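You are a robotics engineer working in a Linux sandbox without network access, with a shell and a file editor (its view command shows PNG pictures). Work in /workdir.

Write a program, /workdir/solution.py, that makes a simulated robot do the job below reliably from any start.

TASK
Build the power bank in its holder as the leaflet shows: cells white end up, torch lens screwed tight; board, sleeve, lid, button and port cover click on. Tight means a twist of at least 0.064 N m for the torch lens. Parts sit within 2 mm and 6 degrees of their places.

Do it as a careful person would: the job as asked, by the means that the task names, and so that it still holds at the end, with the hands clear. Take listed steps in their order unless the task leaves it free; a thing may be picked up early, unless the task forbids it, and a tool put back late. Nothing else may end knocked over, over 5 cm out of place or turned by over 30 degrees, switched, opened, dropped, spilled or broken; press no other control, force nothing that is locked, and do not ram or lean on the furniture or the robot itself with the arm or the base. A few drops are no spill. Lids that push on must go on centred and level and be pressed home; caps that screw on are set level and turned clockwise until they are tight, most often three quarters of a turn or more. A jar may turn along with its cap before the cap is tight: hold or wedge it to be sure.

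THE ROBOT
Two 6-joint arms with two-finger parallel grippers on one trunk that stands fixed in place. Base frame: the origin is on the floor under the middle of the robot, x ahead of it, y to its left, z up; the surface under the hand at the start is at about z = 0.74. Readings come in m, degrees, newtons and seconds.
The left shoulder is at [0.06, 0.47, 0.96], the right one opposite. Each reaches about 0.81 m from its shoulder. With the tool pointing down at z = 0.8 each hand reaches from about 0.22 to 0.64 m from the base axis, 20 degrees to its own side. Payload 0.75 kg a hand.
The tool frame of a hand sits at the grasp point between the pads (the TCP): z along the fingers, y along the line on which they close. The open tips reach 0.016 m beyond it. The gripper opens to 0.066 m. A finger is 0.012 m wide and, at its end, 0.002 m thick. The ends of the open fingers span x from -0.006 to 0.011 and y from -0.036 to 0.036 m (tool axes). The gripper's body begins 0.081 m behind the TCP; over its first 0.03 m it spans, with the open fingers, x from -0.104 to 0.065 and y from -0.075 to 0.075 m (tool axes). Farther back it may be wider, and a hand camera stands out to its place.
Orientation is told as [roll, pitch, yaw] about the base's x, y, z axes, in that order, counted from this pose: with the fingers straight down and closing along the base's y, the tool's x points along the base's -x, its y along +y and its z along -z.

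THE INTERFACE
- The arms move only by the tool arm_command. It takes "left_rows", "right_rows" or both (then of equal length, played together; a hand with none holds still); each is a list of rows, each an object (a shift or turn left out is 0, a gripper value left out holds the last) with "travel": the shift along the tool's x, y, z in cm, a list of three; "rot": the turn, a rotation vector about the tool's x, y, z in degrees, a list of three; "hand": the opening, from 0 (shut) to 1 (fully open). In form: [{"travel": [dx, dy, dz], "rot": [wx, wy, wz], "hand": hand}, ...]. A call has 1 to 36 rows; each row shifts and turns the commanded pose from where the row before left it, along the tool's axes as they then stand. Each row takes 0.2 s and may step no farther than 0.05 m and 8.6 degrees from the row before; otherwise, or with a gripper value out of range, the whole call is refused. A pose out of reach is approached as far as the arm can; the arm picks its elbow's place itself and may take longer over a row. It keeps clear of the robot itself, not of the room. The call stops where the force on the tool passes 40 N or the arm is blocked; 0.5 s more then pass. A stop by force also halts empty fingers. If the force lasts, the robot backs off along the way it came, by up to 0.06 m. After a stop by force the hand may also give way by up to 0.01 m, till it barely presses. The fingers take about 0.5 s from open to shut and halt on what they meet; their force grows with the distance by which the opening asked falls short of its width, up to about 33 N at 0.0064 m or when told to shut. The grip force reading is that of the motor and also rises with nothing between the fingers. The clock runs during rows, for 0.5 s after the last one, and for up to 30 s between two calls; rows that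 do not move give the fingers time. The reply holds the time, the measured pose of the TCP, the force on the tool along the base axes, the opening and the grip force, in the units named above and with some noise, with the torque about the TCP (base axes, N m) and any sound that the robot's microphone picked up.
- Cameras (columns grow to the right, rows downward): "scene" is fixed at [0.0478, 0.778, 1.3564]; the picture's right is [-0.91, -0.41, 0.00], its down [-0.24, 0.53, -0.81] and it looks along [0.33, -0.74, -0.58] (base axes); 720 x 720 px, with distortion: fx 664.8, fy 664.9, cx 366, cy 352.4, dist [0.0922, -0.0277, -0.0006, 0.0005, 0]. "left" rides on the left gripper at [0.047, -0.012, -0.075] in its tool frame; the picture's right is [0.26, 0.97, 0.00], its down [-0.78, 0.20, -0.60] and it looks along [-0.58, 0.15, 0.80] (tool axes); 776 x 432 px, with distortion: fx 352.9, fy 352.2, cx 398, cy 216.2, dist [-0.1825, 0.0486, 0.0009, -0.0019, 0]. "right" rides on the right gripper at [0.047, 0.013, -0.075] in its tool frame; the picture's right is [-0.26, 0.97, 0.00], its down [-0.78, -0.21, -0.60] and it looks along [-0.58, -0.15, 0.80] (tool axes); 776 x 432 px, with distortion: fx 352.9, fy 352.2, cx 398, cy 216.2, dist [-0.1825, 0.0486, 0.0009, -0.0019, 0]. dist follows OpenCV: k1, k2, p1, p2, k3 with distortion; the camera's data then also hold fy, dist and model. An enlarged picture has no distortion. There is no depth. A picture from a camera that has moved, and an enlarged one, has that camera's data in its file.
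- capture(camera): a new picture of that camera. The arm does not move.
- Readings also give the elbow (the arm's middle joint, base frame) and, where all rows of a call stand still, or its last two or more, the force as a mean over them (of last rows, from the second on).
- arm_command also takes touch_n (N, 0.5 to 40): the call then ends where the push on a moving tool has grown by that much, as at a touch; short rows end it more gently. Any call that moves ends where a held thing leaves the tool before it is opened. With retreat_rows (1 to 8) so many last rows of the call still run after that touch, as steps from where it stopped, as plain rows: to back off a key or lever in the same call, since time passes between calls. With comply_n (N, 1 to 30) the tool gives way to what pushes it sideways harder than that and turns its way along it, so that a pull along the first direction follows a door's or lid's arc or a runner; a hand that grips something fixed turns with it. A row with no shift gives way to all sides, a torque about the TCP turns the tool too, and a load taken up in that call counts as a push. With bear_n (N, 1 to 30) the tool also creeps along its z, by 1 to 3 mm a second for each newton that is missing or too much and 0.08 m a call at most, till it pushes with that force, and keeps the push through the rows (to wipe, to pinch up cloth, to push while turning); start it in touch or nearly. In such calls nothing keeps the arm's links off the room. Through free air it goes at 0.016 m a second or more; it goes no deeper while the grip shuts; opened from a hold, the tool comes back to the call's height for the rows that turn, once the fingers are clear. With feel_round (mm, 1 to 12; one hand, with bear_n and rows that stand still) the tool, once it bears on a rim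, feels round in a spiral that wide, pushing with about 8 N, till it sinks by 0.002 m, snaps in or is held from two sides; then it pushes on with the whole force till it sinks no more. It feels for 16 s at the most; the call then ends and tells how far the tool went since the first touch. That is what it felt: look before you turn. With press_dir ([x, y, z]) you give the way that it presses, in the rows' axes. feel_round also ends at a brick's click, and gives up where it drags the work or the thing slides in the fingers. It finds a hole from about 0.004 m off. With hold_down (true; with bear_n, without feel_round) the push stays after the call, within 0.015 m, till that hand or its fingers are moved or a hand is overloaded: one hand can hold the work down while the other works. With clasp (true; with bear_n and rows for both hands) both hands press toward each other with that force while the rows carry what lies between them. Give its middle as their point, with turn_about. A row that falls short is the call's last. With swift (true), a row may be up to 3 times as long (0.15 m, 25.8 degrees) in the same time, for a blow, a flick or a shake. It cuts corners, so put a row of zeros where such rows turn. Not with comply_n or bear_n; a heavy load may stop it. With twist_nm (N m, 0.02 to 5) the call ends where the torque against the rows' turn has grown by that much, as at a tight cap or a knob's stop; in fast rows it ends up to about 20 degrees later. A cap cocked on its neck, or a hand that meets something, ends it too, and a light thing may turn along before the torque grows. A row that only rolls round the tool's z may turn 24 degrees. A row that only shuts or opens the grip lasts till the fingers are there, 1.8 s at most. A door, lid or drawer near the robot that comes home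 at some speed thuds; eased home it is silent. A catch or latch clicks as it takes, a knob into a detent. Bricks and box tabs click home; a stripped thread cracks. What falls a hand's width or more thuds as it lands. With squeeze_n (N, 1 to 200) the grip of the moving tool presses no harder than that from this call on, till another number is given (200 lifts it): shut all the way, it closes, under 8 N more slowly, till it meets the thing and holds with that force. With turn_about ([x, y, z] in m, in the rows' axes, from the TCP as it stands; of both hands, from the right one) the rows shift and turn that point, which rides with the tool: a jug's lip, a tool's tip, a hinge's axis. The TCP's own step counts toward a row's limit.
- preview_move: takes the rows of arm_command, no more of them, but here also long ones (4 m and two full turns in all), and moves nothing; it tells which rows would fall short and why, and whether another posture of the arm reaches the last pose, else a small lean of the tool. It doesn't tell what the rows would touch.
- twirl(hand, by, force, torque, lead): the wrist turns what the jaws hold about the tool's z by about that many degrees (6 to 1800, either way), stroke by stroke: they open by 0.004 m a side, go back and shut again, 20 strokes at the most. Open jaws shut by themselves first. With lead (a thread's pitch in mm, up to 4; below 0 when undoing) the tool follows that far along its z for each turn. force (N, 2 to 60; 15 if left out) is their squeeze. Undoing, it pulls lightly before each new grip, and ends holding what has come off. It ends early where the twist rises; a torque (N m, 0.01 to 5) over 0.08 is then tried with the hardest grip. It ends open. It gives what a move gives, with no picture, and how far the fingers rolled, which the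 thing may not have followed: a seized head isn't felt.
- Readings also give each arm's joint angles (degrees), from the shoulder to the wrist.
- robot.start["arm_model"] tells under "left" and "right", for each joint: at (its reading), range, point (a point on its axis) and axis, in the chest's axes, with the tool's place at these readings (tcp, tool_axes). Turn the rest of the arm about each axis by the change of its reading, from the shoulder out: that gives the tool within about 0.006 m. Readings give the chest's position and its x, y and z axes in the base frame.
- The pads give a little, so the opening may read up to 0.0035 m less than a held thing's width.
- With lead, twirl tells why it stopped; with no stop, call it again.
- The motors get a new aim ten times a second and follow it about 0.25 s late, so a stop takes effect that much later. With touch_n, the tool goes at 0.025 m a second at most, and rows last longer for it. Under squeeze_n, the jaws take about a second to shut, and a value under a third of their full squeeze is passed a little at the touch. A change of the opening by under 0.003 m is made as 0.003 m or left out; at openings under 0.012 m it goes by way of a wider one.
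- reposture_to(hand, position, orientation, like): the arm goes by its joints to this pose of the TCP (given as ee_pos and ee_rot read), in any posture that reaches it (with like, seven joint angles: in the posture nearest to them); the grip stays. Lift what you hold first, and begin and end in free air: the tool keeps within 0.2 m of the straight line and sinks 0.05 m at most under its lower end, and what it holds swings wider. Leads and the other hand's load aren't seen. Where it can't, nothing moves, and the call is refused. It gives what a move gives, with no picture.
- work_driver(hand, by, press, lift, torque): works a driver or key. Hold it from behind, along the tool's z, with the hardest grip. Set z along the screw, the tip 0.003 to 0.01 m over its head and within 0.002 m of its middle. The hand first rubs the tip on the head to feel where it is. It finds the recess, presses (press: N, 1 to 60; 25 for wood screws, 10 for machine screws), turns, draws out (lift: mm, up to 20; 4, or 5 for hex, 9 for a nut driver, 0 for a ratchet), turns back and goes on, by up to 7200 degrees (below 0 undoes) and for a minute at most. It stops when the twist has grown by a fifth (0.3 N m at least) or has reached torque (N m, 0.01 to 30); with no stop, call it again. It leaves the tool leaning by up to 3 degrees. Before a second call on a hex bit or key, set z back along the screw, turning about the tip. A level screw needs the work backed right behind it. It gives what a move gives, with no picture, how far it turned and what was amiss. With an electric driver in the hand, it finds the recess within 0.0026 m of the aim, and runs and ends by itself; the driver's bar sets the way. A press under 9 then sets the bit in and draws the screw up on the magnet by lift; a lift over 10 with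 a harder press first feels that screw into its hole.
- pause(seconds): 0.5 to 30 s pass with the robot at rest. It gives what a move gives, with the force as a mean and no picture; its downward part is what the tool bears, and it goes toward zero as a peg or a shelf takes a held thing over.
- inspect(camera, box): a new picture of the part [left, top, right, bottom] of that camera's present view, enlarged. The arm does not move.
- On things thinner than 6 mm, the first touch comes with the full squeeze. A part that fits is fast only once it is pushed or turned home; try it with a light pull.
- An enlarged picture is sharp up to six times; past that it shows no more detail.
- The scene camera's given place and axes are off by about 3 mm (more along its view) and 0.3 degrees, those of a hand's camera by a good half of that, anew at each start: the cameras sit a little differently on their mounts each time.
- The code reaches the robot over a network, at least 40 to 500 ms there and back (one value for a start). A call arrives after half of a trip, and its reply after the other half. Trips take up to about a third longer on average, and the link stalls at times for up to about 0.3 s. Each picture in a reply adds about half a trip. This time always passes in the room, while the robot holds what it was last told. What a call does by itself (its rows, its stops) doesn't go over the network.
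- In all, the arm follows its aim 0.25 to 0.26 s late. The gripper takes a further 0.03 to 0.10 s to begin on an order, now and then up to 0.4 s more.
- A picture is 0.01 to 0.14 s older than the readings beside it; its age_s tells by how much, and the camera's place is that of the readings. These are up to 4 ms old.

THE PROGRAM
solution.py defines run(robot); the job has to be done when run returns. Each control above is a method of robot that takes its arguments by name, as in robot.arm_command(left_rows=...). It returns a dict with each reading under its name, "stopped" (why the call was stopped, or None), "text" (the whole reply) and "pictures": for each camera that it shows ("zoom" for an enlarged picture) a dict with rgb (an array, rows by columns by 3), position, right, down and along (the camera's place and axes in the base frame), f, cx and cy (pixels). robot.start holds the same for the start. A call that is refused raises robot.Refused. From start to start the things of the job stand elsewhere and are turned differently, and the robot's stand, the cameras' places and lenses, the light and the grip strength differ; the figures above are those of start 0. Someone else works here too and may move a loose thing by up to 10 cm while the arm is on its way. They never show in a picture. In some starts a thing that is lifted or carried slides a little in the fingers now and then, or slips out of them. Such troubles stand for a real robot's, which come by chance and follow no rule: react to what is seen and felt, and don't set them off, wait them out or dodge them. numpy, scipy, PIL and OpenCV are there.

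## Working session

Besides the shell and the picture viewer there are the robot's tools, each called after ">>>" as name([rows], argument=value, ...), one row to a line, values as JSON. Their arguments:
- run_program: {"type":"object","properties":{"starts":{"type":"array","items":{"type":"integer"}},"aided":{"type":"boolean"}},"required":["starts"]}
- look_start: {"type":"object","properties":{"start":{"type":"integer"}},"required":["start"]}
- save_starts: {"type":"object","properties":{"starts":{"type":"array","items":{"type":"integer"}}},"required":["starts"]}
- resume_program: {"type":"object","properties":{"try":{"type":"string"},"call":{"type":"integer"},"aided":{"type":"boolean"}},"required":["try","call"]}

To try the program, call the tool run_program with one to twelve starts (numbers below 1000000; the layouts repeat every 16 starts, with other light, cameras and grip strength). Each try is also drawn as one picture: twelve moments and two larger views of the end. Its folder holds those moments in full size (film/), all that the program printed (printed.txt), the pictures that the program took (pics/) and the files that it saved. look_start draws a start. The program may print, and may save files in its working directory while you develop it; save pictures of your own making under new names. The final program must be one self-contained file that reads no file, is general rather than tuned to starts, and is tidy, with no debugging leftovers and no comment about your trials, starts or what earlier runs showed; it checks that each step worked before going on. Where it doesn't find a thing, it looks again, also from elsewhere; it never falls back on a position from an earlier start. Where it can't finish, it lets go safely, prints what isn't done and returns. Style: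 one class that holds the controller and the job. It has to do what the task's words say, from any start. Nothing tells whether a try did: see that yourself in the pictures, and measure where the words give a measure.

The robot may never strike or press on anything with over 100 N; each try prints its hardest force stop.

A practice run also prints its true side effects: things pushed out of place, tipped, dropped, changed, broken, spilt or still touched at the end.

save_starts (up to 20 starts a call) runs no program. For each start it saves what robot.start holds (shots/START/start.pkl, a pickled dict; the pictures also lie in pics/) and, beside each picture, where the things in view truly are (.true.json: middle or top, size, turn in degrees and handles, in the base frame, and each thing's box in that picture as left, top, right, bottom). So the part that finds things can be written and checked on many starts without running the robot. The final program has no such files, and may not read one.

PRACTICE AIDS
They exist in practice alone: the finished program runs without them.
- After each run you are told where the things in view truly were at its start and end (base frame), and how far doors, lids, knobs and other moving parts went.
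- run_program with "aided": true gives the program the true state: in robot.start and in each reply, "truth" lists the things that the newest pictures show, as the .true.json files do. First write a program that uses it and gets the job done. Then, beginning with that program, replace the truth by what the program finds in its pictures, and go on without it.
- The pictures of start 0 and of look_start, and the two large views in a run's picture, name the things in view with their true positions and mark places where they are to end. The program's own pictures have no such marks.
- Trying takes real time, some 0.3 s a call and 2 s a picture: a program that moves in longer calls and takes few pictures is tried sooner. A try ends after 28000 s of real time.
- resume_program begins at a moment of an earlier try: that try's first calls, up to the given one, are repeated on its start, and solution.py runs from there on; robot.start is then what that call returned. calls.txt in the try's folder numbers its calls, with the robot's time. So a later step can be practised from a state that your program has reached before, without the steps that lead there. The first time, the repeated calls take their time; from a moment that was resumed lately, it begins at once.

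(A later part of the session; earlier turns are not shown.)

```bash
cd /workdir; cat src/a_geom.py src/b_shapes.py dev/shapes2.py
```

```text
"""Builds the power bank in its holder, steering both arms by what their cameras see."""
from functools import cache
from types import SimpleNamespace as Record

import cv2
import numpy as np

MM = 0.001
DEG = np.pi / 180
HANDS = ("left", "right")
DOWN = np.diag([-1.0, 1.0, -1.0])
UP = np.array([0.0, 0.0, 1.0])


# ---------------------------------------------------------------- poses

def rotation(vector):
    return cv2.Rodrigues(np.asarray(vector, float))[0]


def rotation_vector(R):
    half = 0.5 * np.array([R[2, 1] - R[1, 2], R[0, 2] - R[2, 0], R[1, 0] - R[0, 1]])
    sine, cosine = np.linalg.norm(half), (np.trace(R) - 1) / 2
    if sine < 1e-6:
        return half if cosine > 0 else cv2.Rodrigues(np.ascontiguousarray(R))[0].ravel()
    return half * np.arctan2(sine, cosine) / sine


def rot_x(a):
    c, s = np.cos(a), np.sin(a)
    return np.array([[1, 0, 0], [0, c, -s], [0, s, c]])


def rot_y(a):
    c, s = np.cos(a), np.sin(a)
    return np.array([[c, 0, s], [0, 1, 0], [-s, 0, c]])


def rot_z(a):
    c, s = np.cos(a), np.sin(a)
    return np.array([[c, -s, 0], [s, c, 0], [0, 0, 1]])


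def pose(R=None, p=(0, 0, 0)):
    T = np.eye(4)
    if R is not None:
        T[:3, :3] = R
    T[:3, 3] = p
    return T


def flat_pose(x, y, z, yaw=0.0):
    return pose(rot_z(yaw), (x, y, z))


def inverse(T):
    return pose(T[:3, :3].T, -T[:3, :3].T @ T[:3, 3])


def apply(T, points):
    return np.asarray(points) @ T[:3, :3].T + T[:3, 3]


def shifted(T, by):
    return pose(T[:3, :3], T[:3, 3] + by)


def nudged(T, twist):
    """T shifted by twist[:3] and turned about its own origin by twist[3:], both in the outer axes."""
    return pose(rotation(twist[3:]) @ T[:3, :3], T[:3, 3] + twist[:3])


def difference(A, B):
    """The twist that nudges B to A."""
    return np.r_[A[:3, 3] - B[:3, 3], rotation_vector(A[:3, :3] @ B[:3, :3].T)]


def lever(origin, point):
    """Turns a twist about one point into the same motion told about another."""
    L = np.eye(6)
    L[:3, 3:] = -skew(point - origin)
    return L


def turned_axes(T):
    """Turns a twist in T's axes into one in the outer axes."""
    return np.kron(np.eye(2), T[:3, :3])


def spread_of(shift, turn):
    """The covariance of a twist from its standard deviations in mm and degrees."""
    return np.diag(np.r_[np.broadcast_to(shift, 3) * MM, np.broadcast_to(turn, 3) * DEG] ** 2)


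def yaw_of(T):
    return np.arctan2(T[1, 0], T[0, 0])


def tilt_of(T):
    return np.arccos(np.clip(T[2, 2], -1, 1))


def wrap(angle, period=2 * np.pi):
    return (angle + period / 2) % period - period / 2


def unit(v):
    v = np.asarray(v, float)
    return v / np.maximum(np.linalg.norm(v, axis=-1, keepdims=True), 1e-12)


def skew(v):
    return np.array([[0, -v[2], v[1]], [v[2], 0, -v[0]], [-v[1], v[0], 0]])


def orthonormal(R):
    u, _, vt = np.linalg.svd(R)
    return u @ vt


def between(A, B, step, turn):
    """Poses on the straight way from A to B, A left out."""
    d = difference(B, A)
    n = int(max(1, np.ceil(np.linalg.norm(d[:3]) / step), np.ceil(np.linalg.norm(d[3:]) / turn)))
    return [nudged(A, d * k / n) for k in range(1, n + 1)]


# ---------------------------------------------------------------- kinematics

UPPER_ARM = np.array([0.05955, 0.0, 0.30])
FOREARM = 0.30
WRIST = 0.19974
LONGEST = 0.603
JOINT_LOW = np.array([-175, -104, 2, -175, -105, -175]) * DEG
JOINT_HIGH = np.array([175, 70, 178, 175, 126, 175]) * DEG


def forward(shoulder, q):
    """The tool's pose, and the axis of each joint with a point on it."""
    R1 = rot_z(q[0])
    R2 = R1 @ rot_y(q[1])
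    R3 = R2 @ rot_y(q[2])
    R4 = R3 @ rot_z(q[3])
    R5 = R4 @ rot_y(q[4])
    elbow = shoulder + R2 @ UPPER_ARM
    wrist = elbow + FOREARM * R3[:, 2]
    axes = np.array([UP, R1[:, 1], R1[:, 1], R3[:, 2], R4[:, 1], R5[:, 2]])
    points = np.array([shoulder, shoulder, elbow, wrist, wrist, wrist])
    return pose(R5 @ rot_z(q[5]), wrist + WRIST * R5[:, 2]), axes, points


def jacobian(shoulder, q, at=None):
    """How a point that rides with the tool (the TCP if none is given) shifts and turns with each joint."""
    T, axes, points = forward(shoulder, q)
    return np.vstack([np.cross(axes, (T[:3, 3] if at is None else at) - points).T, axes.T])


def spare_reach(shoulder, wrist):
    """How much farther out the wrist could go at its height before the elbow is straight or the shoulder at its stop."""
    w = wrist - shoulder
    out, _, up = rot_y(JOINT_HIGH[1] - 0.7 * DEG) @ UPPER_ARM
    straight = np.sqrt(np.maximum(LONGEST ** 2 - w[..., 2] ** 2, 0.01))
    stopped = out + np.sqrt(np.maximum(FOREARM ** 2 - np.minimum(w[..., 2] - up, 0) ** 2, 0))
    return np.minimum(straight, stopped) - np.hypot(w[..., 0], w[..., 1])


def wrist_of(T):
    return T[..., :3, 3] - WRIST * T[..., :3, 2]


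def drawn_in(shoulder, T, spare=0.0):
    """T shifted level toward the shoulder till so much reach is to spare."""
    return shifted(T, unit((wrist_of(T) - shoulder) * (1, 1, 0)) * min(spare_reach(shoulder, wrist_of(T)) - spare, 0))


def joints_for(shoulder, T):
    """The elbow-up joint angles for a tool pose; for one out of reach, those of the stretched arm."""
    w = wrist_of(T) - shoulder
    upper, offset = np.linalg.norm(UPPER_ARM), np.arctan2(UPPER_ARM[0], UPPER_ARM[2])
    bend = np.arccos(np.clip((w @ w - upper ** 2 - FOREARM ** 2) / (2 * upper * FOREARM), -1, 1))
    lean = np.arctan2(np.hypot(w[0], w[1]), w[2]) - np.arctan2(FOREARM * np.sin(bend), upper + FOREARM * np.cos(bend))
    waist = np.arctan2(w[1], w[0])
    R = (rot_z(waist) @ rot_y(lean + bend)).T @ T[:3, :3]
    return np.array([waist, lean - offset, bend + offset, np.arctan2(R[1, 2], R[0, 2]),
                     np.arccos(np.clip(R[2, 2], -1, 1)), np.arctan2(R[2, 1], -R[2, 0])])


def read_pose(reply, hand):
    roll, pitch, yaw = np.array(reply[hand + "_ee_rot"]) * DEG
    return pose(rot_z(yaw) @ rot_y(pitch) @ rot_x(roll) @ DOWN, reply[hand + "_ee_pos"])


def camera_pose(picture):
    return pose(orthonormal(np.array([picture["right"], picture["down"], picture["along"]], float).T), picture["position"])


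# ---------------------------------------------------------------- shapes
# A shape is a list of pieces, in mm, with its origin under its middle and x along its length.
# An edge carries a tint: weights of log R, G, B that give more on its inner side than on its outer.

BRIGHT, DARK = (0.33, 0.34, 0.33), (-0.33, -0.34, -0.33)
RED, UNRED = (1, -1, 0), (-1, 1, 0)
BLUE, UNBLUE = (-1, 0, 1), (1, 0, -1)
GREEN, YELLOW, PALE = (-1, 1, 0), (0.5, 0.5, -1), (0, 0, 1)


def oblong(length, width, corner=0.0, at=(0, 0), step=2.0):
    """Points and outward normals along the straight sides of a rectangle."""
    points, normals = [], []
    for normal, offset, span in (((1, 0), length, width), ((-1, 0), length, width),
                                 ((0, 1), width, length), ((0, -1), width, length)):
        half = span / 2 - corner - 0.8
        along = np.linspace(-half, half, max(2, int(round(span / step - 0.1))))
        points.append(np.array(normal) * offset / 2 + np.outer(along, normal[::-1]) + at)
        normals.append(np.tile(normal, (len(along), 1)))
    return np.vstack(points), np.vstack(normals).astype(float)


def circles(diameter, places=((0, 0),), count=20, gap=0.0):
    """Points and outward normals round circles, leaving out what lies within gap of their x axis."""
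    angle = (np.arange(count) + 0.5) * 2 * np.pi / count
    normals = np.c_[np.cos(angle), np.sin(angle)]
    normals = normals[np.abs(normals[:, 1]) >= gap]
    return np.vstack([normals * diameter / 2 + p for p in places]), np.tile(normals, (len(places), 1))


def raised(xy, z):
    return np.c_[xy, np.full(len(xy), float(z))]


def top_edge(loop, z, outline, crease=None):
    """The edge of a top face: outline where the side face is hidden, crease where it shows."""
    side = raised(loop[1], 0)
    return Record(kind="edge", point=raised(loop[0], z) * MM, out=side, face=np.tile(UP, (len(side), 1)),
                  other=side, tints=(outline, crease))


def hole_edge(loop, z, near, far):
    """The edge of an opening in a top face: near where its wall is hidden, far where the wall shows."""
    edge = top_edge(loop, z, near, far)
    edge.other = -edge.out
    return edge


def marking(loop, z, tint):
    return top_edge(loop, z, tint, tint)


def foot_edge(loop, z, tint):
    side = raised(loop[1], 0)
    down = np.tile(-UP, (len(side), 1))
    return Record(kind="edge", point=raised(loop[0], z) * MM, out=down, face=side, other=down, tints=(tint, None))


def flanks(diameter, low, high, tint, places=((0, 0),), step=2.0):
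    """The outline of upright cylinders, which depends on the view."""
    heights = np.linspace(low, high, max(2, int(round((high - low) / step - 0.1))))
    return Record(kind="flank", axis=np.array([(x, y, z) for x, y in places for z in heights]) * MM,
                  radius=diameter / 2 * MM, tints=(tint, None))


def corners(length, width, corner=0.0):
    return [(sx * (length / 2 - corner), sy * (width / 2 - corner)) for sx, sy in ((1, 1), (-1, 1), (-1, -1), (1, -1))]


def prism(normals, offsets, low, high, at):
    normals = np.vstack([raised(normals, 0), UP, -UP])
    return Record(kind="solid", normals=normals, offsets=(np.r_[offsets, high, -low] + normals[:, :2] @ at) * MM)


def block(length, width, low, high, corner=0.0, at=(0, 0)):
    angle = np.arange(8) * np.pi / 4
    normals = np.c_[np.cos(angle), np.sin(angle)]
    return prism(normals, np.abs(normals) @ (length / 2 - corner, width / 2 - corner) + corner, low, high, at)


def walls(length, width, low, high, thick, corner=0.0):
    return ([block(length - corner, thick, low, high, at=(0, side * (width - thick) / 2)) for side in (1, -1)]
            + [block(thick, width - corner, low, high, at=(side * (length - thick) / 2, 0)) for side in (1, -1)])


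def drum(diameter, low, high, at=(0, 0)):
    angle = np.arange(16) * np.pi / 8
    return prism(np.c_[np.cos(angle), np.sin(angle)], np.full(16, 0.49 * diameter), low, high, at)


def hole_places(pitch=21.0):
    return [(i * pitch, j * pitch) for j in (0.5, -0.5) for i in range(-2, 3)]


DIM=dict(sx=144.,sy=74.,sd=5.7,sz=6.85,hz=6.2,tl=110.9,tw=47.8,tz=17.45,til=108.,tiw=45.,tfz=8.5,
 dl=107.,dw=44.,dh=24.,dd=18.9,cd=17.8,ch=64.6,cw=14.5,ct=17.7,cb=7.,bl=106.1,bw=43.1,bh=1.3,bp=11.9,bz=1.85,
 rl=99.9,rw=37.9,rh=1.6,rd=5.,rdz=1.75,rcl=23.3,rcw=11.4,rcz=9.8,rpx=34.,rpd=5.7,rpz=9.8,
 sl=106.8,sw=43.9,sh=11.3,shd=12.8,shz=9.3,srl=105.8,srw=43.4,
 vl=114.1,vw=51.3,vh=82.,vil=110.9,viw=47.8,vc=3.,
 ll=114.3,lw=51.4,lh=16.,lbx=-38.,lbd=18.2,lbz=22.,lyd=5.9,lyz=22.1,lhx=-12.,lhd=13.6,lpx=35.,lpl=24.7,lpw=16.7,lsz=4.,
 ol=96.,ow=38.,oh=5.7,obx=-38.,obd=14.,obz=10.,oyd=4.8,oyz=11.3,ocl=18.,ocw=12.,ocz=10.,ocx=7.,oux=35.,oul=6.,ouw=13.,ouz=14.,
 al=184.4,aw=76.2,ah=17.,ad=19.,
 nd=27.1,nh=12.,ng=20.3,kl=28.05,kw=20.2,kh=8.3,kt=3.1,ud=12.8,uh=9.)
def shapes(D):
    D=Record(**D); S={}; H=hole_places()
    screws=corners(D.sx,D.sy)
    S['holder']=[top_edge(circles(D.sd,screws,12),D.sz,BLUE),foot_edge(circles(D.sd,screws,12),D.hz,BLUE),
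        top_edge(oblong(D.tl,D.tw,2),D.tz,DARK),hole_edge(oblong(D.til,D.tiw,1),D.tz,None,DARK),
        *walls(D.tl,D.tw,5,D.tz,1.5),block(91,68,0,8),block(132,40,0,8)]
    S['deep']=[top_edge(oblong(D.dl,D.dw),D.dh,RED,BRIGHT),foot_edge(oblong(D.dl,D.dw),0,RED),marking(circles(D.dd,H),D.dh,DARK),
        flanks(0.1,2,22,RED,corners(D.dl,D.dw)),block(D.dl,D.dw,0,D.dh)]
    S['cell']=[flanks(D.cd,3,62,GREEN),foot_edge(circles(D.cd),0.5,GREEN),marking(circles(D.cw),D.ch,(1,0,0)),top_edge(circles(D.ct),D.ch-0.3,GREEN),drum(D.cd,0,D.ch)]
    S['blue']=[top_edge(oblong(D.bl,D.bw),D.bh,BLUE),foot_edge(oblong(D.bl,D.bw),0,BLUE),marking(circles(D.bp,H,gap=0.55),D.bz,(1,0,0)),block(D.bl,D.bw,0,D.bh)]
    posts=[(D.rpx,0),(-D.rpx,0)]
    S['red']=[top_edge(oblong(D.rl,D.rw),D.rh,RED),foot_edge(oblong(D.rl,D.rw),0,RED),marking(circles(D.rd,H,10),D.rdz,UNRED),
        top_edge(oblong(D.rcl,D.rcw),D.rcz,(-1,0,0)),foot_edge(oblong(D.rcl,D.rcw),D.rh,(-1,0,0)),top_edge(circles(D.rpd,posts,12),D.rpz,UNRED),
        block(D.rl,D.rw,0,D.rh),block(D.rcl,D.rcw,0,D.rcz)]+[drum(D.rpd,0,D.rpz,p) for p in posts]
    S['shallow']=[marking(circles(D.shd,H),D.shz,DARK),foot_edge(oblong(D.sl,D.sw),0,BLUE),top_edge(oblong(D.srl,D.srw,2),D.sh,BLUE),
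        block(D.sl,D.sw,0,D.shz),*walls(D.srl,D.srw,0,D.sh,2.2)]
    S['sleeve']=[top_edge(oblong(D.vl,D.vw,3),D.vh,BLUE,PALE),marking(oblong(D.vil,D.viw,2),D.vh,(0,0,-1)),foot_edge(oblong(D.vl,D.vw,3),0,BLUE),
        flanks(2*D.vc,3,79,BLUE,corners(D.vl,D.vw,D.vc)),*walls(D.vl,D.vw,0,D.vh,1.6,D.vc)]
    S['lid']=[top_edge(oblong(D.ll,D.lw,3),D.lh,DARK,BRIGHT),foot_edge(oblong(D.ll,D.lw,3),D.lsz,DARK),
        top_edge(circles(D.lbd,[(D.lbx,0)],24),D.lbz,BRIGHT),marking(circles(D.lyd,[(D.lbx,0)],16),D.lyz,YELLOW),
        top_edge(circles(D.lhd,[(D.lhx,0)]),D.lh,DARK),top_edge(oblong(D.lpl,D.lpw,at=(D.lpx,0)),D.lh,DARK),
        block(D.ll,D.lw,D.lsz,D.lh,3),drum(D.lbd,0,D.lbz,(D.lbx,0))]
    S['board']=[top_edge(oblong(D.ol,D.ow,2),D.oh,GREEN),foot_edge(oblong(D.ol,D.ow,2),D.oh-1.6,GREEN),top_edge(circles(D.obd,[(D.obx,0)]),D.obz,RED),
        marking(circles(D.oyd,[(D.obx,0)],14),D.oyz,YELLOW),top_edge(oblong(D.ocl,D.ocw,at=(D.ocx,0)),D.ocz,RED),foot_edge(oblong(D.ocl,D.ocw,at=(D.ocx,0)),D.oh,RED),
        block(D.ol,D.ow,D.oh-1.6,D.oh,2),block(D.ocl,D.ocw,5,D.ocz,at=(D.ocx,0)),drum(D.obd,5,D.obz,(D.obx,0)),block(6,6,5,10,at=(-12,0)),
        *[p for x in(D.oux-7,D.oux+7) for p in(block(D.oul,D.ouw,5,D.ouz,at=(x,0)),top_edge(oblong(D.oul,D.ouw,at=(x,0)),D.ouz,RED))]]
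    S['rack']=[top_edge(oblong(D.al,D.aw,step=4),D.ah,BLUE,BRIGHT),foot_edge(oblong(D.al,D.aw,step=4),0,BLUE),
        marking(circles(D.ad,[(36*i,19*j) for i in range(-2,3) for j in(1,-1)],10),D.ah,DARK),block(D.al,D.aw,0,D.ah)]
    S['lens']=[marking(circles(D.ng,count=32),D.nh,BRIGHT),top_edge(circles(D.nd,count=40),D.nh,BLUE,BLUE),drum(D.nd,0,D.nh)]
    S['cover']=[top_edge(oblong(D.kl,D.kw,1,step=1),D.kh,BLUE),foot_edge(oblong(D.kl,D.kw,1,step=1),D.kh-D.kt,BLUE),block(D.kl,D.kw,D.kh-D.kt,D.kh,1)]
    S['button']=[top_edge(circles(D.ud,count=32),D.uh-0.5,RED),foot_edge(circles(D.ud,count=32),0,RED),flanks(D.ud,1,8,RED,step=1),drum(D.ud,0,D.uh)]
    return S
SHAPES=shapes(DIM)
```

```bash
cd /workdir; cat src/c_vision.py
```

```text
# ---------------------------------------------------------------- fitting shapes to pictures

EDGE_NOISE, EDGE_BLOAT = 0.7, 0.25


def make_view(picture, screens):
    """A picture with the solids (camera axes) that block its sight."""
    rgb = np.ascontiguousarray(picture["rgb"], np.uint8)
    return Record(rgb=rgb, f=np.array([picture["f"], picture.get("fy", picture["f"])]),
                  centre=np.array([picture["cx"], picture["cy"]]), dist=np.array(picture.get("dist", np.zeros(5)), float),
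                  size=np.array(rgb.shape[1::-1]), pose=None, screens=screens, tones=None)


def to_pixels(view, local):
    """Pixels of points in the camera's axes; those outside the lens's field land far outside the picture."""
    xy = local[..., :2] / np.maximum(local[..., 2:], 1e-4)
    x, y = xy[..., 0], xy[..., 1]
    k1, k2, p1, p2, k3 = view.dist
    r = np.minimum(x * x + y * y, 3.0)
    gain = 1 + r * (k1 + r * (k2 + r * k3))
    bent = np.stack([x * gain + 2 * p1 * x * y + p2 * (r + 2 * x * x), y * gain + p1 * (r + 2 * y * y) + 2 * p2 * x * y], -1)
    return np.clip(bent * view.f + view.centre, -9999, 9999)


def to_rays(view, pixels):
    """The directions of pixels in the camera's axes."""
    rays = np.concatenate([(pixels - view.centre) / view.f, np.ones(pixels.shape[:-1] + (1,))], -1)
    for _ in range(12):
        rays[..., :2] += (pixels - to_pixels(view, rays)) / view.f
    return unit(rays)


def project(view, points):
    return to_pixels(view, apply(inverse(view.pose), points))


def in_picture(view, pixels, border=2):
    return ((pixels >= border) & (pixels <= view.size - 1 - border)).all(-1)


def sample(image, pixels):
    flat = pixels.reshape(-1, 2).astype(np.float32)
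    columns = 512
    grid = np.zeros((-(-len(flat) // columns) * columns or columns, 2), np.float32)
    grid[:len(flat)] = flat
    out = cv2.remap(image, grid.reshape(-1, columns, 2), None, cv2.INTER_LINEAR, borderMode=cv2.BORDER_REPLICATE)
    return out.reshape(len(grid), -1)[:len(flat)].reshape(pixels.shape[:-1] + image.shape[2:])


def placed_solids(body, grow=0.0):
    R, p = body.pose[:3, :3], body.pose[:3, 3]
    return [(s.normals @ R.T, s.offsets + grow + s.normals @ R.T @ p) for s in body.shape if s.kind == "solid"]


def clearance(points, solids):
    """About how far the nearest point stays from the solids; below 0 where one is inside."""
    return min([(points @ normals.T - offsets).max(1).min() for normals, offsets in solids], default=1.0)


def blocked(points, eye, solids):
    """Whether the line from each point to the eye passes through one of the convex solids."""
    hidden = np.zeros(len(points), bool)
    for normals, offsets in solids:
        start, end = points @ normals.T - offsets, normals @ eye - offsets
        near = ~((start > 0) & (end > 0)).any(1) & ~hidden
        if near.any():
            start = start[near]
            with np.errstate(divide="ignore", invalid="ignore"):
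                t = start / (start - end)
            hidden[near] = np.where(start > 0, t, 0).max(1) < np.where(end > 0, t, 1).min(1)
    return hidden


def out_of_sight(view, points, solids):
    return blocked(points, view.pose[:3, 3], solids) | blocked(apply(inverse(view.pose), points), np.zeros(3), view.screens)


def outline(view, body, others=()):
    """The points of a body's edges that the other solids leave in view, with their pixels, outward directions and tints."""
    eye = apply(inverse(body.pose), view.pose[:3, 3])
    found = []
    for number, piece in enumerate(body.shape):
        if piece.kind == "edge":
            sight = unit(eye - piece.point)
            facing, other = (sight * piece.face).sum(1) > 0.08, (sight * piece.other).sum(1) > 0
            for crease, tint in enumerate(piece.tints):
                rows = np.flatnonzero(facing & (other == bool(crease)))
                if tint is not None and len(rows):
                    found.append((piece.point[rows], piece.out[rows], np.cross(piece.face[rows], piece.out[rows]), tint, number, rows))
        elif piece.kind == "flank":
            toward = raised((eye - piece.axis)[:, :2], 0)
            cosine = np.minimum(piece.radius / np.linalg.norm(toward, axis=1, keepdims=True), 1)
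            for sign in (1, -1):
                out = unit(toward) * cosine + sign * np.cross(UP, unit(toward)) * np.sqrt(1 - cosine ** 2)
                rows = np.flatnonzero(cosine[:, 0] < 0.8)
                if len(rows):
                    found.append(((piece.axis + piece.radius * out)[rows], out[rows], np.tile(UP, (len(rows), 1)), piece.tints[0], number, rows))
    if not found:
        return None
    local, out, along = (np.vstack([f[k] for f in found]) for k in range(3))
    tint = np.vstack([np.tile(f[3], (len(f[0]), 1)) for f in found]).astype(np.float32)
    piece = np.concatenate([np.full(len(f[0]), f[4]) for f in found])
    row = np.concatenate([f[5] for f in found])
    points = apply(body.pose, local)
    pixels = project(view, points)
    keep = ~blocked(points, view.pose[:3, 3], placed_solids(body, -0.2 * MM))
    whole = keep.sum()
    keep &= in_picture(view, pixels, 4)
    keep[keep] = ~out_of_sight(view, points[keep], others)
    if not keep.any():
        return None
    local, out, along, pixels = local[keep], out[keep], along[keep], pixels[keep]
    tangent = unit(project(view, apply(body.pose, local + 1e-5 * along)) - pixels)
    normal = np.c_[-tangent[:, 1], tangent[:, 0]]
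    normal *= np.sign((normal * (project(view, apply(body.pose, local + 1e-5 * out)) - pixels)).sum(1))[:, None]
    return Record(local=local, pixels=pixels, normal=normal, tint=tint[keep], piece=piece[keep], row=row[keep], out=out, whole=whole)


def find_edges(view, edges, reach):
    """How far along its normal each edge truly lies, in pixels, and how sure that is (0 to 1)."""
    steps = np.arange(-np.ceil(reach) - 2, np.ceil(reach) + 2.1, 0.5)
    tangent = np.c_[-edges.normal[:, 1], edges.normal[:, 0]]
    line = edges.pixels[:, None] + steps[:, None] * edges.normal[:, None]
    profile = sum(sample(view.rgb, line + k * tangent[:, None]).astype(np.float32) for k in (-1, 0, 1)) / 3
    level = (np.log(profile + 12) * edges.tint[:, None]).sum(-1)
    drop = level[:, :-4] - level[:, 4:]
    peak = (drop[:, 1:-1] >= drop[:, :-2]) & (drop[:, 1:-1] > drop[:, 2:])
    merit = np.where(peak, np.sqrt(np.clip(drop[:, 1:-1], 0, 0.6)), 0) * np.exp(-0.5 * (steps[3:-3] / (0.7 * reach)) ** 2)
    rows = np.arange(len(profile))
    best = merit.argmax(1) + 1
    change = profile[:, :-4] - profile[:, 4:]
    slope = (change * change[rows, best][:, None]).sum(-1)
    around = np.clip(best[:, None] + np.arange(-1, 2), 1, slope.shape[1] - 2)
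    top = around[rows, slope[rows[:, None], around].argmax(1)]
    a, b, c = (slope[rows, top + k] for k in (-1, 0, 1))
    offset = steps[top + 2] + 0.5 * np.clip(0.5 * (c - a) / np.maximum(2 * b - a - c, 1e-6), -1, 1)
    return offset, np.clip((drop[rows, best] - 0.03) / 0.07, 0, 1) * (merit.max(1) > 0)


def edge_motion(view, points, normal):
    """How each edge moves along its normal, in pixels, as its point shifts along the outer axes."""
    pixels = project(view, points)
    return np.stack([((project(view, points + 1e-6 * e) - pixels) * normal).sum(1) * 1e6 for e in np.eye(3)], 1)


def fit(view, body, others, expected, spread, reaches=(5, 3, 2)):
    """Moves a body from where it stands till its edges lie on those in the picture.

    Gives its pose and covariance, how many edge points are in sight and the share of them that was found.
    """
    body = Record(shape=body.shape, pose=body.pose)
    firmness = np.linalg.inv(spread)
    for reach in reaches:
        edges = outline(view, body, others)
        if edges is None:
            return Record(pose=expected, spread=spread, count=0, whole=1, share=0.0)
        offset, sure = find_edges(view, edges, reach)
        goal = (edges.pixels * edges.normal).sum(1) + offset
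        groups = (edges.piece[:, None] == np.unique(edges.piece)).astype(float)
        bloat = np.zeros(groups.shape[1])
        for scale in (0.6 * reach, 0.4 * reach, 0.3 * reach):
            points = apply(body.pose, edges.local)
            miss = goal - (project(view, points) * edges.normal).sum(1)
            motion = edge_motion(view, points, edges.normal)
            J = np.c_[motion, np.cross(points - body.pose[:3, 3], motion)]
            for _ in range(2):
                left = miss - groups @ bloat
                weight = sure / (1 + (left / scale) ** 2) ** 2 / EDGE_NOISE ** 2
                hold = weight @ groups + 1 / EDGE_BLOAT ** 2
                bloat = (weight * miss) @ groups / hold
            shared = (J * weight[:, None]).T @ groups
            H = (J * weight[:, None]).T @ J - (shared / hold) @ shared.T + firmness
            pull = J.T @ (weight * miss) - shared @ bloat + firmness @ difference(expected, body.pose)
            body.pose = nudged(body.pose, np.linalg.solve(H, pull))
    return Record(pose=body.pose, spread=np.linalg.inv(H), count=len(left), whole=edges.whole,
                  share=((sure > 0.3) & (np.abs(left) < 1.0)).mean())


def shift_scores(view, edges, radius):
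    """How well the edges lie on the picture's for each shift of up to radius pixels."""
    pixels = np.round(edges.pixels).astype(int)
    low, high = np.maximum(pixels.min(0) - radius - 5, 0), pixels.max(0) + radius + 6
    logs = np.log(view.rgb[low[1]:high[1], low[0]:high[0]] + np.float32(12))
    score = np.zeros((2 * radius + 1, 2 * radius + 1), np.float32)
    for tint in np.unique(edges.tint, axis=0):
        level = cv2.GaussianBlur(cv2.transform(logs, tint[None]), (0, 0), 0.8)
        dx, dy = cv2.Sobel(level, cv2.CV_32F, 1, 0) / 8, cv2.Sobel(level, cv2.CV_32F, 0, 1) / 8
        soft = np.sqrt(dx ** 2 + dy ** 2 + 0.04 ** 2)
        slope = cv2.copyMakeBorder(cv2.GaussianBlur(cv2.merge([dx / soft, dy / soft]), (0, 0), 1.5), *[radius] * 4, cv2.BORDER_CONSTANT, value=0)
        rows = (edges.tint == tint).all(1)
        for (u, v), normal in zip(pixels[rows] - low, edges.normal[rows].astype(np.float32)):
            score -= slope[v:v + 2 * radius + 1, u:u + 2 * radius + 1] @ normal
    return score / (len(pixels) + 5)


def rough_fit(view, body, others, spread):
    """The pose, within the given spread, at which the body's edges lie about on those in the picture."""
    turn = np.sqrt(spread[5, 5])
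    steps = int(2.2 * turn / (4 * DEG))
    best = (-np.inf, body.pose)
    for angle in np.arange(-steps, steps + 1) * 4 * DEG:
        guess = Record(shape=body.shape, pose=nudged(body.pose, spread[5] / spread[5, 5] * angle))
        edges = outline(view, guess, others)
        if edges is None:
            continue
        rest = spread - np.outer(spread[5], spread[5]) / (spread[5, 5] + (2 * DEG) ** 2)
        middle = apply(guess.pose, edges.local.mean(0))
        J = edge_motion(view, np.array([middle, middle]), np.eye(2)) @ lever(guess.pose[:3, 3], middle)[:3]
        scatter = J @ rest @ J.T + np.eye(2)
        radius = int(min(3.5 * np.sqrt(np.linalg.eigvalsh(scatter)[1]), 90))
        if radius < 6 and not steps:
            break
        shifts = np.stack(np.meshgrid(*[np.arange(-radius, radius + 1.0)] * 2), -1)
        surprise = (shifts @ np.linalg.inv(scatter) * shifts).sum(-1) + (angle / turn) ** 2
        score = shift_scores(view, edges, radius) * np.exp(-0.02 * surprise)
        if score.max() > best[0]:
            shift = shifts.reshape(-1, 2)[score.argmax()]
            best = (score.max(), nudged(guess.pose, rest @ J.T @ np.linalg.solve(scatter, shift)))
    return best[1]


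# ---------------------------------------------------------------- the gripper

TIP = 0.016
TIP_MIDDLE = np.array([0.0025, 0.0, TIP])
TIP_HALF_WIDTH = 0.0055
FULL_OPENING = 0.066


def finger_solids(opening, grow=1.5 * MM):
    """Each finger as two convex solids in the tool's axes."""
    solids = []
    for sign in (1, -1):
        for planes in (
                [((0, 0, 1), (0, 0, TIP)), ((0, 0, -1), (0, 0, -0.081)),
                 ((0, -1, -0.07), (0, -1.2 * MM, TIP)), ((0, 1, 0.45), (0, 0.8 * MM, TIP)), ((0, 1, 0), (0, 0.026, 0)),
                 ((1, 0, 0.30), (0.008, 0, TIP)), ((-1, 0, 0.30), (-0.003, 0, TIP))],
                [((0, 0, 1), (0, 0, -0.038)), ((0, 0, -1), (0, 0, -0.081)), ((0, -1, 0), (0, 0.003, 0)),
                 ((0, 1, 0), (0, 0.026, 0)), ((1, 0, 0), (0.032, 0, 0)), ((1, 0, 0.9), (0.024, 0, -0.038)),
                 ((-1, 0, 0), (-0.030, 0, 0))]):
            normals = unit([n for n, _ in planes]) * (1, sign, 1)
            points = (np.array([p for _, p in planes]) + (0, opening / 2, 0)) * (1, sign, 1)
            solids.append((normals, (normals * points).sum(1) + grow))
    return solids


def finger_screens(opening, mount):
    return [(n @ mount[:3, :3], d - n @ mount[:3, 3]) for n, d in finger_solids(opening)]



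def finger_points(opening):
    points = []
    for back in (0, 0.004, 0.009, 0.015, 0.023, 0.032, 0.043, 0.055, 0.07, 0.085):
        half, thick = min(TIP_HALF_WIDTH + 0.29 * back + 0.008 * (back > 0.06), 0.031), min(0.002 + 0.42 * back, 0.026)
        points += [(TIP_MIDDLE[0] + x * half, side * (opening / 2 + y), TIP - back)
                   for x in (-1, 0, 1) for y in (0, thick) for side in (1, -1)]
    return np.array(points)


def grid_points(xs, ys, zs):
    return np.stack(np.meshgrid(xs, ys, zs), -1).reshape(-1, 3) * MM


BODY_POINTS = np.vstack([
    grid_points((-25, 0, 25), np.linspace(-76, 76, 11), (-81, -112)),
    grid_points((36, 52, 68), (-30, -15, 0, 15, 30), (-70, -88, -106)),
    grid_points((-50, -68, -86, -104), (-24, -8, 8, 24), (-102,)),
    grid_points((-115,), (-24, -8, 8, 24), (-125, -150, -175)),
    grid_points((-45, 45), (-40, 0, 40), (-130, -165, -200, -240))])
```

```bash
cd /workdir; cat src/d_parts.py src/e_find.py dev/harness.py
```

```text
# ---------------------------------------------------------------- the parts

def grip_site(width, tip, low, top, slides=(0,), at=(0, 0), turn=0.0, cost=0.0, room=9, precise=True):
    """Where a part can be held, in mm and degrees.

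    tip is the fingertips' height, low the lowest that a leaning tip may come, top that of the faces held, slides are shifts
    along them, room is how much wider the fingers open, and a site that isn't precise serves only to fetch the part.
    """
    return Record(width=width * MM, tip=tip * MM, low=low * MM, top=top * MM, slides=np.array(slides) * MM,
                  at=np.array(at) * MM, turn=turn * DEG, cost=cost, room=room * MM, precise=precise)


ROUND = 24
LONG = (0, -15, 15, -30, 30, -42, 42)
KINDS = {
    "holder": Record(size=(160, 91, 17.5), turns=2, sites=[]),
    "rack": Record(size=(184, 76, 17), turns=2, sites=[]),
    "blue": Record(size=(106, 43, 2), turns=2, sites=[grip_site(43, -0.8, -4, 1.3, LONG)]),
    "deep": Record(size=(107, 44, 24), turns=2, sites=[grip_site(44, 14, 10, 24, LONG)]),
    "cell": Record(size=(18, 18, 65), turns=ROUND, sites=[grip_site(18, 55, 46, 65)]),
    "shallow": Record(size=(107, 44, 11), turns=2, sites=[grip_site(44, 4, 1.5, 11, LONG)]),
    "red": Record(size=(100, 38, 10), turns=2, sites=[
        grip_site(11.5, 4.5, 3, 10, (0, -5, 5)), grip_site(23.5, 4.5, 3, 10, turn=90, cost=0.5)]),
    "board": Record(size=(96, 38, 14), turns=1, sites=[
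        grip_site(38, 2.5, 1.2, 5.7, LONG), grip_site(20, 8, 6.8, 14, at=(35, 0), turn=90, cost=5, room=7, precise=False),
        *[grip_site(14, 7, 6.3, 10, at=(-38, 0), turn=turn, cost=7, precise=False) for turn in (30, 60, 90, 120, 150)]]),
    "sleeve": Record(size=(114, 51, 82), turns=2, sites=[
        grip_site(51.3, 70, 61, 82, LONG), grip_site(1.6, 70, 61, 82, (0, -10, 10), (56.2, 0), 90, 6, 14, False)]),
    "lid": Record(size=(114, 51, 22), turns=1, sites=[grip_site(51.3, 9, 6, 16, LONG)]),
    "lens": Record(size=(27, 27, 12), turns=ROUND, sites=[grip_site(27, 4.5, 2, 12)]),
    "button": Record(size=(13, 13, 9), turns=ROUND, sites=[grip_site(12.8, 4.5, 3.5, 9)]),
    "cover": Record(size=(28, 20, 8), turns=2, sites=[grip_site(20.2, 4.5, 4, 8.3), grip_site(28, 4.5, 4, 8.3, turn=90, cost=0.3)]),
}
LEANS = np.arange(-48, 49, 8) * DEG
FINGER_FACE = np.array([(x * (TIP_HALF_WIDTH + 0.29 * back), 0, -back) for x in np.linspace(-1, 1, 21) for back in np.arange(0, 0.02, 0.0005)])


@cache
def grips_of(kind):
    """The ways to hold a part: the tool's pose in the part's axes, the middle and width of what is held, and a cost."""
    grips = []
    for site in KINDS[kind].sites:
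        for side in (0, np.pi) if KINDS[kind].turns == 1 or site.at.any() else (0,):
            for lean in LEANS:
                R = rot_z(site.turn + side) @ DOWN @ rot_y(lean)
                face = FINGER_FACE @ R.T + max(site.tip, site.low + TIP_HALF_WIDTH * abs(np.sin(lean))) * UP
                touching = face[face[:, 2] < site.top].mean(0)
                for slide in site.slides:
                    middle = np.r_[site.at + slide * rot_z(site.turn)[:2, 0], touching[2]]
                    tip = middle - touching + face[:, 2].min() * UP + TIP_HALF_WIDTH * abs(np.sin(lean)) * UP
                    grips.append(Record(pose=pose(R, tip - R @ TIP_MIDDLE), width=site.width, opening=site.width + site.room,
                                        lean=lean, middle=middle, precise=site.precise,
                                        cost=site.cost + (abs(lean - 5 * DEG) / (24 * DEG)) ** 2 + (slide / 0.025) ** 2))
    return grips


@cache
def holds_of(kind):
    """The tool's poses for each grip, by the part's symmetries."""
    return np.array([[turn @ grip.pose for turn in symmetries(kind)] for grip in grips_of(kind)])


def symmetries(kind):
    return [flat_pose(0, 0, 0, 2 * np.pi * k / KINDS[kind].turns) for k in range(KINDS[kind].turns)]


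def hull_points(kind):
    length, width, height = KINDS[kind].size
    if KINDS[kind].turns == ROUND:
        ring = circles(width, count=8)[0]
    else:
        ring = oblong(length, width, -0.8, step=13)[0]
    return np.vstack([raised(ring, z) for z in np.linspace(0, height, 2 + int(height // 25))]) * MM


def fixtures_round(holder):
    """The leaflet that leans behind the holder and the wall behind that, as solids."""
    facing = flat_pose(*holder[:3, 3], wrap(yaw_of(holder) + np.pi / 2, np.pi))
    leaflet = Record(kind="solid", normals=np.array([rot_y(30 * DEG) @ (-1, 0, 0), (0, 1, 0), (0, -1, 0), UP]),
                     offsets=np.array([-0.114 * np.cos(30 * DEG), 0.218, 0.218, 0.27]))
    wall = Record(kind="solid", normals=np.array([[-1.0, 0, 0]]), offsets=np.array([-0.31]))
    return placed_solids(Record(shape=[leaflet, wall], pose=facing))


def recipe(slack, rims=(), hover=0.0, leave=0.0, force=0, button=None):
    """How a part is set in its place, by heights above that place in mm.

    slack is how well it has to be lined up (mm level, mm up, degrees of tilt and of turn), rims are where it has to find
    an opening, hover is where it is lined up if there are none, leave is where it is let go, and force clicks it home.
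    """
    return Record(slack=slack, rims=[rim * MM for rim in rims], hover=hover * MM, leave=leave * MM, force=force,
                  button=None if button is None else np.array(button) * MM)


RECIPES = {
    "table": recipe((3, 2, 1.5, 4), hover=4, leave=-2),
    "blue": recipe((0.35, 1, 0.8, 0.25), hover=13, leave=13),
    "deep": recipe((0.35, 1, 0.6, 0.25), rims=[7]),
    "cell": recipe((0.5, 1.2, 1, 10), rims=[23.5], leave=12),
    "shallow": recipe((0.45, 1, 0.6, 0.3), rims=[7.5], leave=-2),
    "red": recipe((0.5, 1, 0.8, 0.5), hover=4, leave=-1.5),
    "board": recipe((0.35, 1, 0.8, 0.5), hover=6, leave=0, force=28, button=(4, 0, 10)),
    "sleeve": recipe((0.6, 1.2, 0.6, 0.4), rims=[69, 25], leave=2, force=28),
    "lid": recipe((0.35, 1, 0.6, 0.25), hover=6, leave=0, force=28, button=(5, 0, 16)),
    "lens": recipe((0.4, 1, 1, 10), hover=8, leave=0),
    "cover": recipe((0.35, 1, 1, 1), hover=7, leave=3, force=28, button=(0, 0, 8.3)),
    "button": recipe((0.35, 1, 1, 10), hover=6, leave=2.5, force=28, button=(0, 0, 9)),
}

# The leaflet's steps: each part, what it is set on, and where on that (mm).
STEPS = ([("blue", "holder", (0, 0, 9)), ("deep", "holder", (0, 0, 10.6))]
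         + [("cell", "deep", (x, y, 0.5)) for x, y in sorted(hole_places(), key=lambda p: (-p[1], -p[0]))]
         + [("shallow", "deep", (0, 0, 57)), ("red", "shallow", (0, 0, 9.3)), ("board", "red", (0, 0, 5.7)),
            ("sleeve", "holder", (0, 0, 9.5)), ("lid", "sleeve", (0, 0, 78)),
            ("lens", "lid", (-38, 0, 18)), ("cover", "lid", (35, 0, 10.8)), ("button", "lid", (-12, 0, 12))])


# ---------------------------------------------------------------- finding things by colour

TABLE = 0.74
PLAN_STEP = 0.002
PLAN = np.stack(np.meshgrid(np.arange(0.12, 0.86, PLAN_STEP), np.arange(-0.64, 0.64, PLAN_STEP), indexing="ij"), -1)

# Log brightness, red over green and green over blue, against the table's wood, with their tolerances.
COLOURS = {
    "wood": ((-0.1, 0.0, 0.0), (0.3, 0.055, 0.075)),
    "blue": ((-0.3, -0.53, -0.78), (0.35, 0.12, 0.14)),
    "red": ((-0.3, 0.73, -0.25), (0.4, 0.2, 0.16)),
    "orange": ((-0.4, 0.36, 0.35), (0.7, 0.14, 0.22)),
    "green": ((-0.5, -0.82, -0.08), (0.45, 0.2, 0.12)),
    "white": ((0.55, -0.24, -0.35), (0.2, 0.08, 0.08)),
    "pale": ((0.25, -0.23, -0.31), (0.25, 0.07, 0.08)),
    "grey": ((0.0, -0.28, -0.45), (0.25, 0.07, 0.09)),
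    "navy": ((-1.1, -0.42, -0.65), (0.5, 0.17, 0.17)),
    "black": ((-1.1, -0.25, -0.41), (0.4, 0.1, 0.11)),
}


def wood_colour(views):
    """The log colour of the table, which fills most of the upper part of these pictures."""
    level = np.log(np.vstack([view.rgb[:140:3, ::3].reshape(-1, 3) for view in views]) + 8.0)
    wood = np.log([158, 125, 84])
    for width in (0.2, 0.1, 0.06):
        hue = np.diff(level - wood, axis=1)
        near = (np.abs(hue) < width).all(1) & (np.abs((level - wood).mean(1)) < 0.6)
        if near.any():
            wood = np.median(level[near], axis=0)
    return wood


def colour_match(view, colour):
    """For each pixel that the fingers leave free, how well it has the colour (0 to 1)."""
    if view.tones is None:
        coarse = np.stack(np.meshgrid(np.arange(2, view.size[0], 4.0), np.arange(2, view.size[1], 4.0)), -1)
        hidden = blocked(to_rays(view, coarse).reshape(-1, 3), np.zeros(3), view.screens).reshape(coarse.shape[:2])
        level = np.log(cv2.GaussianBlur(view.rgb.astype(np.float32), (0, 0), 0.7) + 8) - view.wood
        tones = np.dstack([level.mean(-1), -np.diff(level, axis=-1)])
        tones[cv2.resize(hidden.astype(np.uint8), tuple(map(int, view.size))) > 0] = 2
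        view.tones = np.clip(np.round(tones * 64) + 128, 0, 255).astype(np.uint8)
    centre, tolerance = COLOURS[colour]
    table = ((((np.arange(256)[:, None] - 128) / 64 - centre) / tolerance) ** 2).astype(np.float32)
    distance = cv2.transform(cv2.LUT(view.tones, table[None]), np.ones((1, 3), np.float32))
    return 1 / (1 + (distance / 5) ** 2)


def from_above(view, colour, height):
    """The colour's match over the plan of the table, for what lies at a height above it."""
    coarse = PLAN[1::5, 1::5] + PLAN_STEP
    pixels = project(view, np.dstack([coarse, np.full(coarse.shape[:2], TABLE + height)])).astype(np.float32)
    pixels = cv2.resize(pixels, (5 * pixels.shape[1], 5 * pixels.shape[0]))[:PLAN.shape[0], :PLAN.shape[1]]
    return cv2.remap(colour_match(view, colour), pixels, None, cv2.INTER_LINEAR, borderMode=cv2.BORDER_CONSTANT, borderValue=0)


def stencil(length, width, yaw, sign):
    """Weights over the plan's grid that count for an oblong (a disc where both sizes are equal) and against its surroundings."""
    radius = int(np.hypot(length + 12, width + 12) * MM / PLAN_STEP / 2) + 1
    steps = np.arange(-radius, radius + 1) * PLAN_STEP / MM
    xy = np.stack(np.meshgrid(steps, steps, indexing="ij"), -1) @ rot_z(yaw)[:2, :2]
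    outside = np.linalg.norm(xy, axis=-1) - length / 2 if length == width else (np.abs(xy) - (length / 2, width / 2)).max(-1)

    def within(distance):
        return np.clip(0.5 - distance * MM / PLAN_STEP, 0, 1)

    body = within(outside) - sign.hollow * within(outside + 4)
    against = [within(outside - 6) - within(outside)]
    if sign.dots:
        against.append(within(np.linalg.norm(xy[:, :, None] - hole_places(), axis=-1).min(-1) - sign.dots / 2))
        body -= against[-1]
    return (body / body.sum() - sum(0.6 * part / part.sum() for part in against)).astype(np.float32)


def patches(view, sign, most):
    """The places and turns at which a picture best shows a sign."""
    layers = [from_above(view, colour, height * MM) for colour, height, _, _ in sign.patches]
    rows, columns = np.nonzero(layers[0] > 0.5)
    if len(rows) < 5:
        return []
    box = np.s_[max(rows.min() - 40, 0):rows.max() + 40, max(columns.min() - 40, 0):columns.max() + 40]
    yaws = [0.0] if all(length == width for _, _, length, width in sign.patches) else np.arange(0, np.pi, 10 * DEG)
    scores = np.array([np.mean([cv2.filter2D(layer[box], -1, stencil(length, width, yaw, sign), borderType=cv2.BORDER_CONSTANT)
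                                for layer, (_, _, length, width) in zip(layers, sign.patches)], axis=0) for yaw in yaws])
    best, found = scores.max(0), []
    while len(found) < most and best.max() > 0.25:
        at = np.unravel_index(best.argmax(), best.shape)
        found.append(Record(score=best[at], place=PLAN[box][at], yaw=yaws[scores[(slice(None),) + at].argmax()]))
        best[np.linalg.norm(PLAN[box] - found[-1].place, axis=-1) < 0.75 * sign.patches[0][3] * MM] = 0
    return found


def sign(*patches, foot=0.0, rise=1.5, tilt=1.0, hollow=False, dots=0, posture=None):
    """How a thing shows from above: (colour, height, length, width) of its patches, and how it may stand, in mm and degrees."""
    return Record(patches=patches, hollow=hollow, dots=dots, posture=pose(None, (0, 0, foot * MM)) if posture is None else posture,
                  spread=spread_of((30, 30, rise), (tilt, tilt, 8)))


SIGNS = {
    "deep": [sign(("orange", 24, 107, 44), ("orange", 0, 107, 44))],
    "blue": [sign(("blue", 12, 106, 43), foot=11, rise=5)],
    "red": [sign(("red", 12, 100, 38), foot=11, rise=5)],
    "holder": [sign(("black", 14, 111, 48), rise=0.1, tilt=0.1)],
    "shallow": [sign(("white", 10, 107, 44), dots=10)],
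    "rack": [sign(("pale", 17, 184, 76), rise=0.3, tilt=0.3)],
    "sleeve": [sign(("navy", 79, 114, 51), ("navy", 4, 114, 51), hollow=True)],
    "lid": [sign(("black", 13, 114, 51))],
    "board": [sign(("green", 9, 96, 38), foot=3, rise=4, tilt=3)],
    "cell": [sign(("white", 67, 14, 14), ("green", 45, 18, 18), ("green", 28, 18, 18), foot=2, rise=2.5, tilt=0.7)],
    "lens": [sign(("white", 12, 22, 22))],
    "button": [sign(("red", 7, 13, 13))],
    "cover": [sign(("grey", 8, 28, 20))],
}

import pickle,time,os,json,traceback
np.set_printoptions(suppress=True,precision=2,linewidth=200)
U6=np.r_[[1000]*3,[1/DEG]*3]
LOG=[None]
def say(*a):
    if LOG[0] is None: LOG[0]=open('log.txt','w')
    LOG[0].write(' '.join(map(str,a))+'\n'); LOG[0].flush()
_print=print
def print(*a): say('PRINT',*a); _print(*a)
def fmt(v): return '['+' '.join('%.1f'%x for x in v)+']'
def fp(T): return fmt(np.r_[T[:3,3]*1000,rotation_vector(T[:3,:3]@rot_z(-yaw_of(T)))[:2]/DEG,yaw_of(T)/DEG])
class Proxy:
    def __init__(s,robot,n=0): s.r=robot; s.start=robot.start; s.n=n; s.Refused=robot.Refused; s.tape=open('tape.pkl','wb'); s.keep('start',{},robot.start)
    def keep(s,name,kw,r):
        r=dict(r); r['pictures']={k:{a:b for a,b in p.items() if a!='rgb'} for k,p in r.get('pictures',{}).items()}
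        pickle.dump((s.n,name,kw,r),s.tape); s.tape.flush()
    def __getattr__(s,name):
        def call(**kw):
            r=getattr(s.r,name)(**kw); s.n+=1; s.keep(name,kw,r)
            extra=[l for l in r.get('text','').split('\n') if l and not l.startswith(('left_','right_','chest','t:','left joints','right joints','stops so far'))]
            if extra and name not in('capture','inspect'): say('   !',s.n,extra)
            return r
        return call
def cpu(): return time.process_time()
class Traced(Builder):
    VERBOSE=False
    def t(s): return '%d %.0fs'%(s.robot.n,s.reply['t'])
    def look(s,arm,*a,**k):
        v=super().look(arm,*a,**k)
        if s.things: say(s.t(),'look',arm.name[0],' '.join('%s%s:%d/%.2f/%.0f'%(t.kind,'' if t.seen.good else '?',t.seen.count,t.seen.share,t.seen.surprise) for t in s.things if t.seen and (t is arm.held or t is s.cur or t.seen.count>25 and (not t.seen.good or t.seen.surprise>15))),'hand'+fmt(difference(inverse(arm.held.in_hand),arm.held.in_hand0)*U6) if arm.held else '')
        s.snap(arm,v); return v
    cur=None
    def snap(s,arm,v):
        with open('views.pkl','ab') as f: pickle.dump((s.robot.n,arm.name,v.pose,s.reply[arm.name+'_width'],nudged(arm.mount,arm.error[MOUNT]),[(t.kind,t.pose,t.seen and t.seen.good,t is arm.held) for t in s.things]),f)
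    def attach(s,arm,part,*a):
        super().attach(arm,part,*a); part.in_hand0=inverse(part.in_hand); say(s.t(),'attach',part.kind,'width %.1f'%(s.reply[arm.name+'_width']*1000),s.reply[arm.name+'_gripper_force'])
    def steer(s,arm,goal,slack,point=TIP_MIDDLE,**k):
        s.watch=(goal,point); n=s.robot.n; r=super().steer(arm,goal,slack,point,**k); s.watch=None; say(s.t(),'steer',s.robot.n-n,fmt(s.miss(arm,goal,point)*U6)); return r
    watch=None; carry=None
    def send(s,arm,*a,**k):
        r=super().send(arm,*a,**k)
        if s.watch is None and s.carry is not None and arm is s.carry.arm:
            if arm.held:
                D=inverse(s.goal(s.carry.task))@arm.held.pose
                if D[2,3]<max(*s.carry.task.rims,s.carry.task.hover,0)+0.002 and np.hypot(*D[:2,3])<0.01: say('    f',s.robot.n,fp(D),'F',fmt(s.reply[arm.name+'_ft_force']),'M',np.array(s.reply[arm.name+'_torque']))
        return r
    def plan(s,part,task):
        c0=cpu(); s.cur=part; c=s.carry=super().plan(part,task)
        say(s.t(),'PLAN',part.kind,fp(part.pose),c.arm.name,'direct' if c.task is task else 'relay '+fp(c.task.offset),'cost %.1f lean %.0f at'%(c.cost,c.grip.lean/DEG),fmt(c.grip.middle*1000),'cpu %.1f'%(cpu()-c0)); return c
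    def release(s,carry):
        part=carry.arm.held; super().release(carry); say(s.t(),'REL',part.kind,fp(inverse(s.goal(carry.task))@part.pose),'sd',fmt(np.sqrt(np.diag(part.seen.spread))*U6))
    def finish(s,part,carry):
        super().finish(part,carry)
        if carry.task.force: say(s.t(),'FIN',part.kind,carry.clicked,fp(inverse(s.goal(carry.task))@part.pose))
    def survey(s,*a,**k):
        super().survey(*a,**k); say(s.t(),'SURVEY',' '.join('%s%s'%(t.kind,(t.pose[:2,3]*1000).round().astype(int)) for t in s.things),'MISSING',[k for k in SIGNS if s.missing(k)])
    def install(s,kind,*a):
        s.checkpoint(kind); super().install(kind,*a)
    def checkpoint(s,name):
        d={k:v for k,v in s.__dict__.items() if k not in('robot','reply')}
        pickle.dump((s.robot.n,d,{k:v for k,v in s.reply.items() if k!='pictures'}),open('ck_%s.pkl'%name,'wb'))
    @classmethod
    def resume(cls,robot,path):
        n,d,reply=pickle.load(open(path,'rb')); s=cls.__new__(cls); s.__dict__.update(d); s.robot=Proxy(robot,n); s.reply=reply
        for t in s.things: t.shape=SHAPES[t.kind]
        return s
    def report(s):
        for a in s.arms: say(a.name,'err',fmt(a.error[JOINTS]/DEG),fmt(a.error[BASE]*U6),fmt(a.error[DRIFT]*U6),fmt(a.error[MOUNT]*U6))
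def run(robot):
    s=Traced(Proxy(robot))
    try: s.build()
    except Exception: say(traceback.format_exc()); _print('FAILED at',s.t())
    s.checkpoint('end'); s.report()
```

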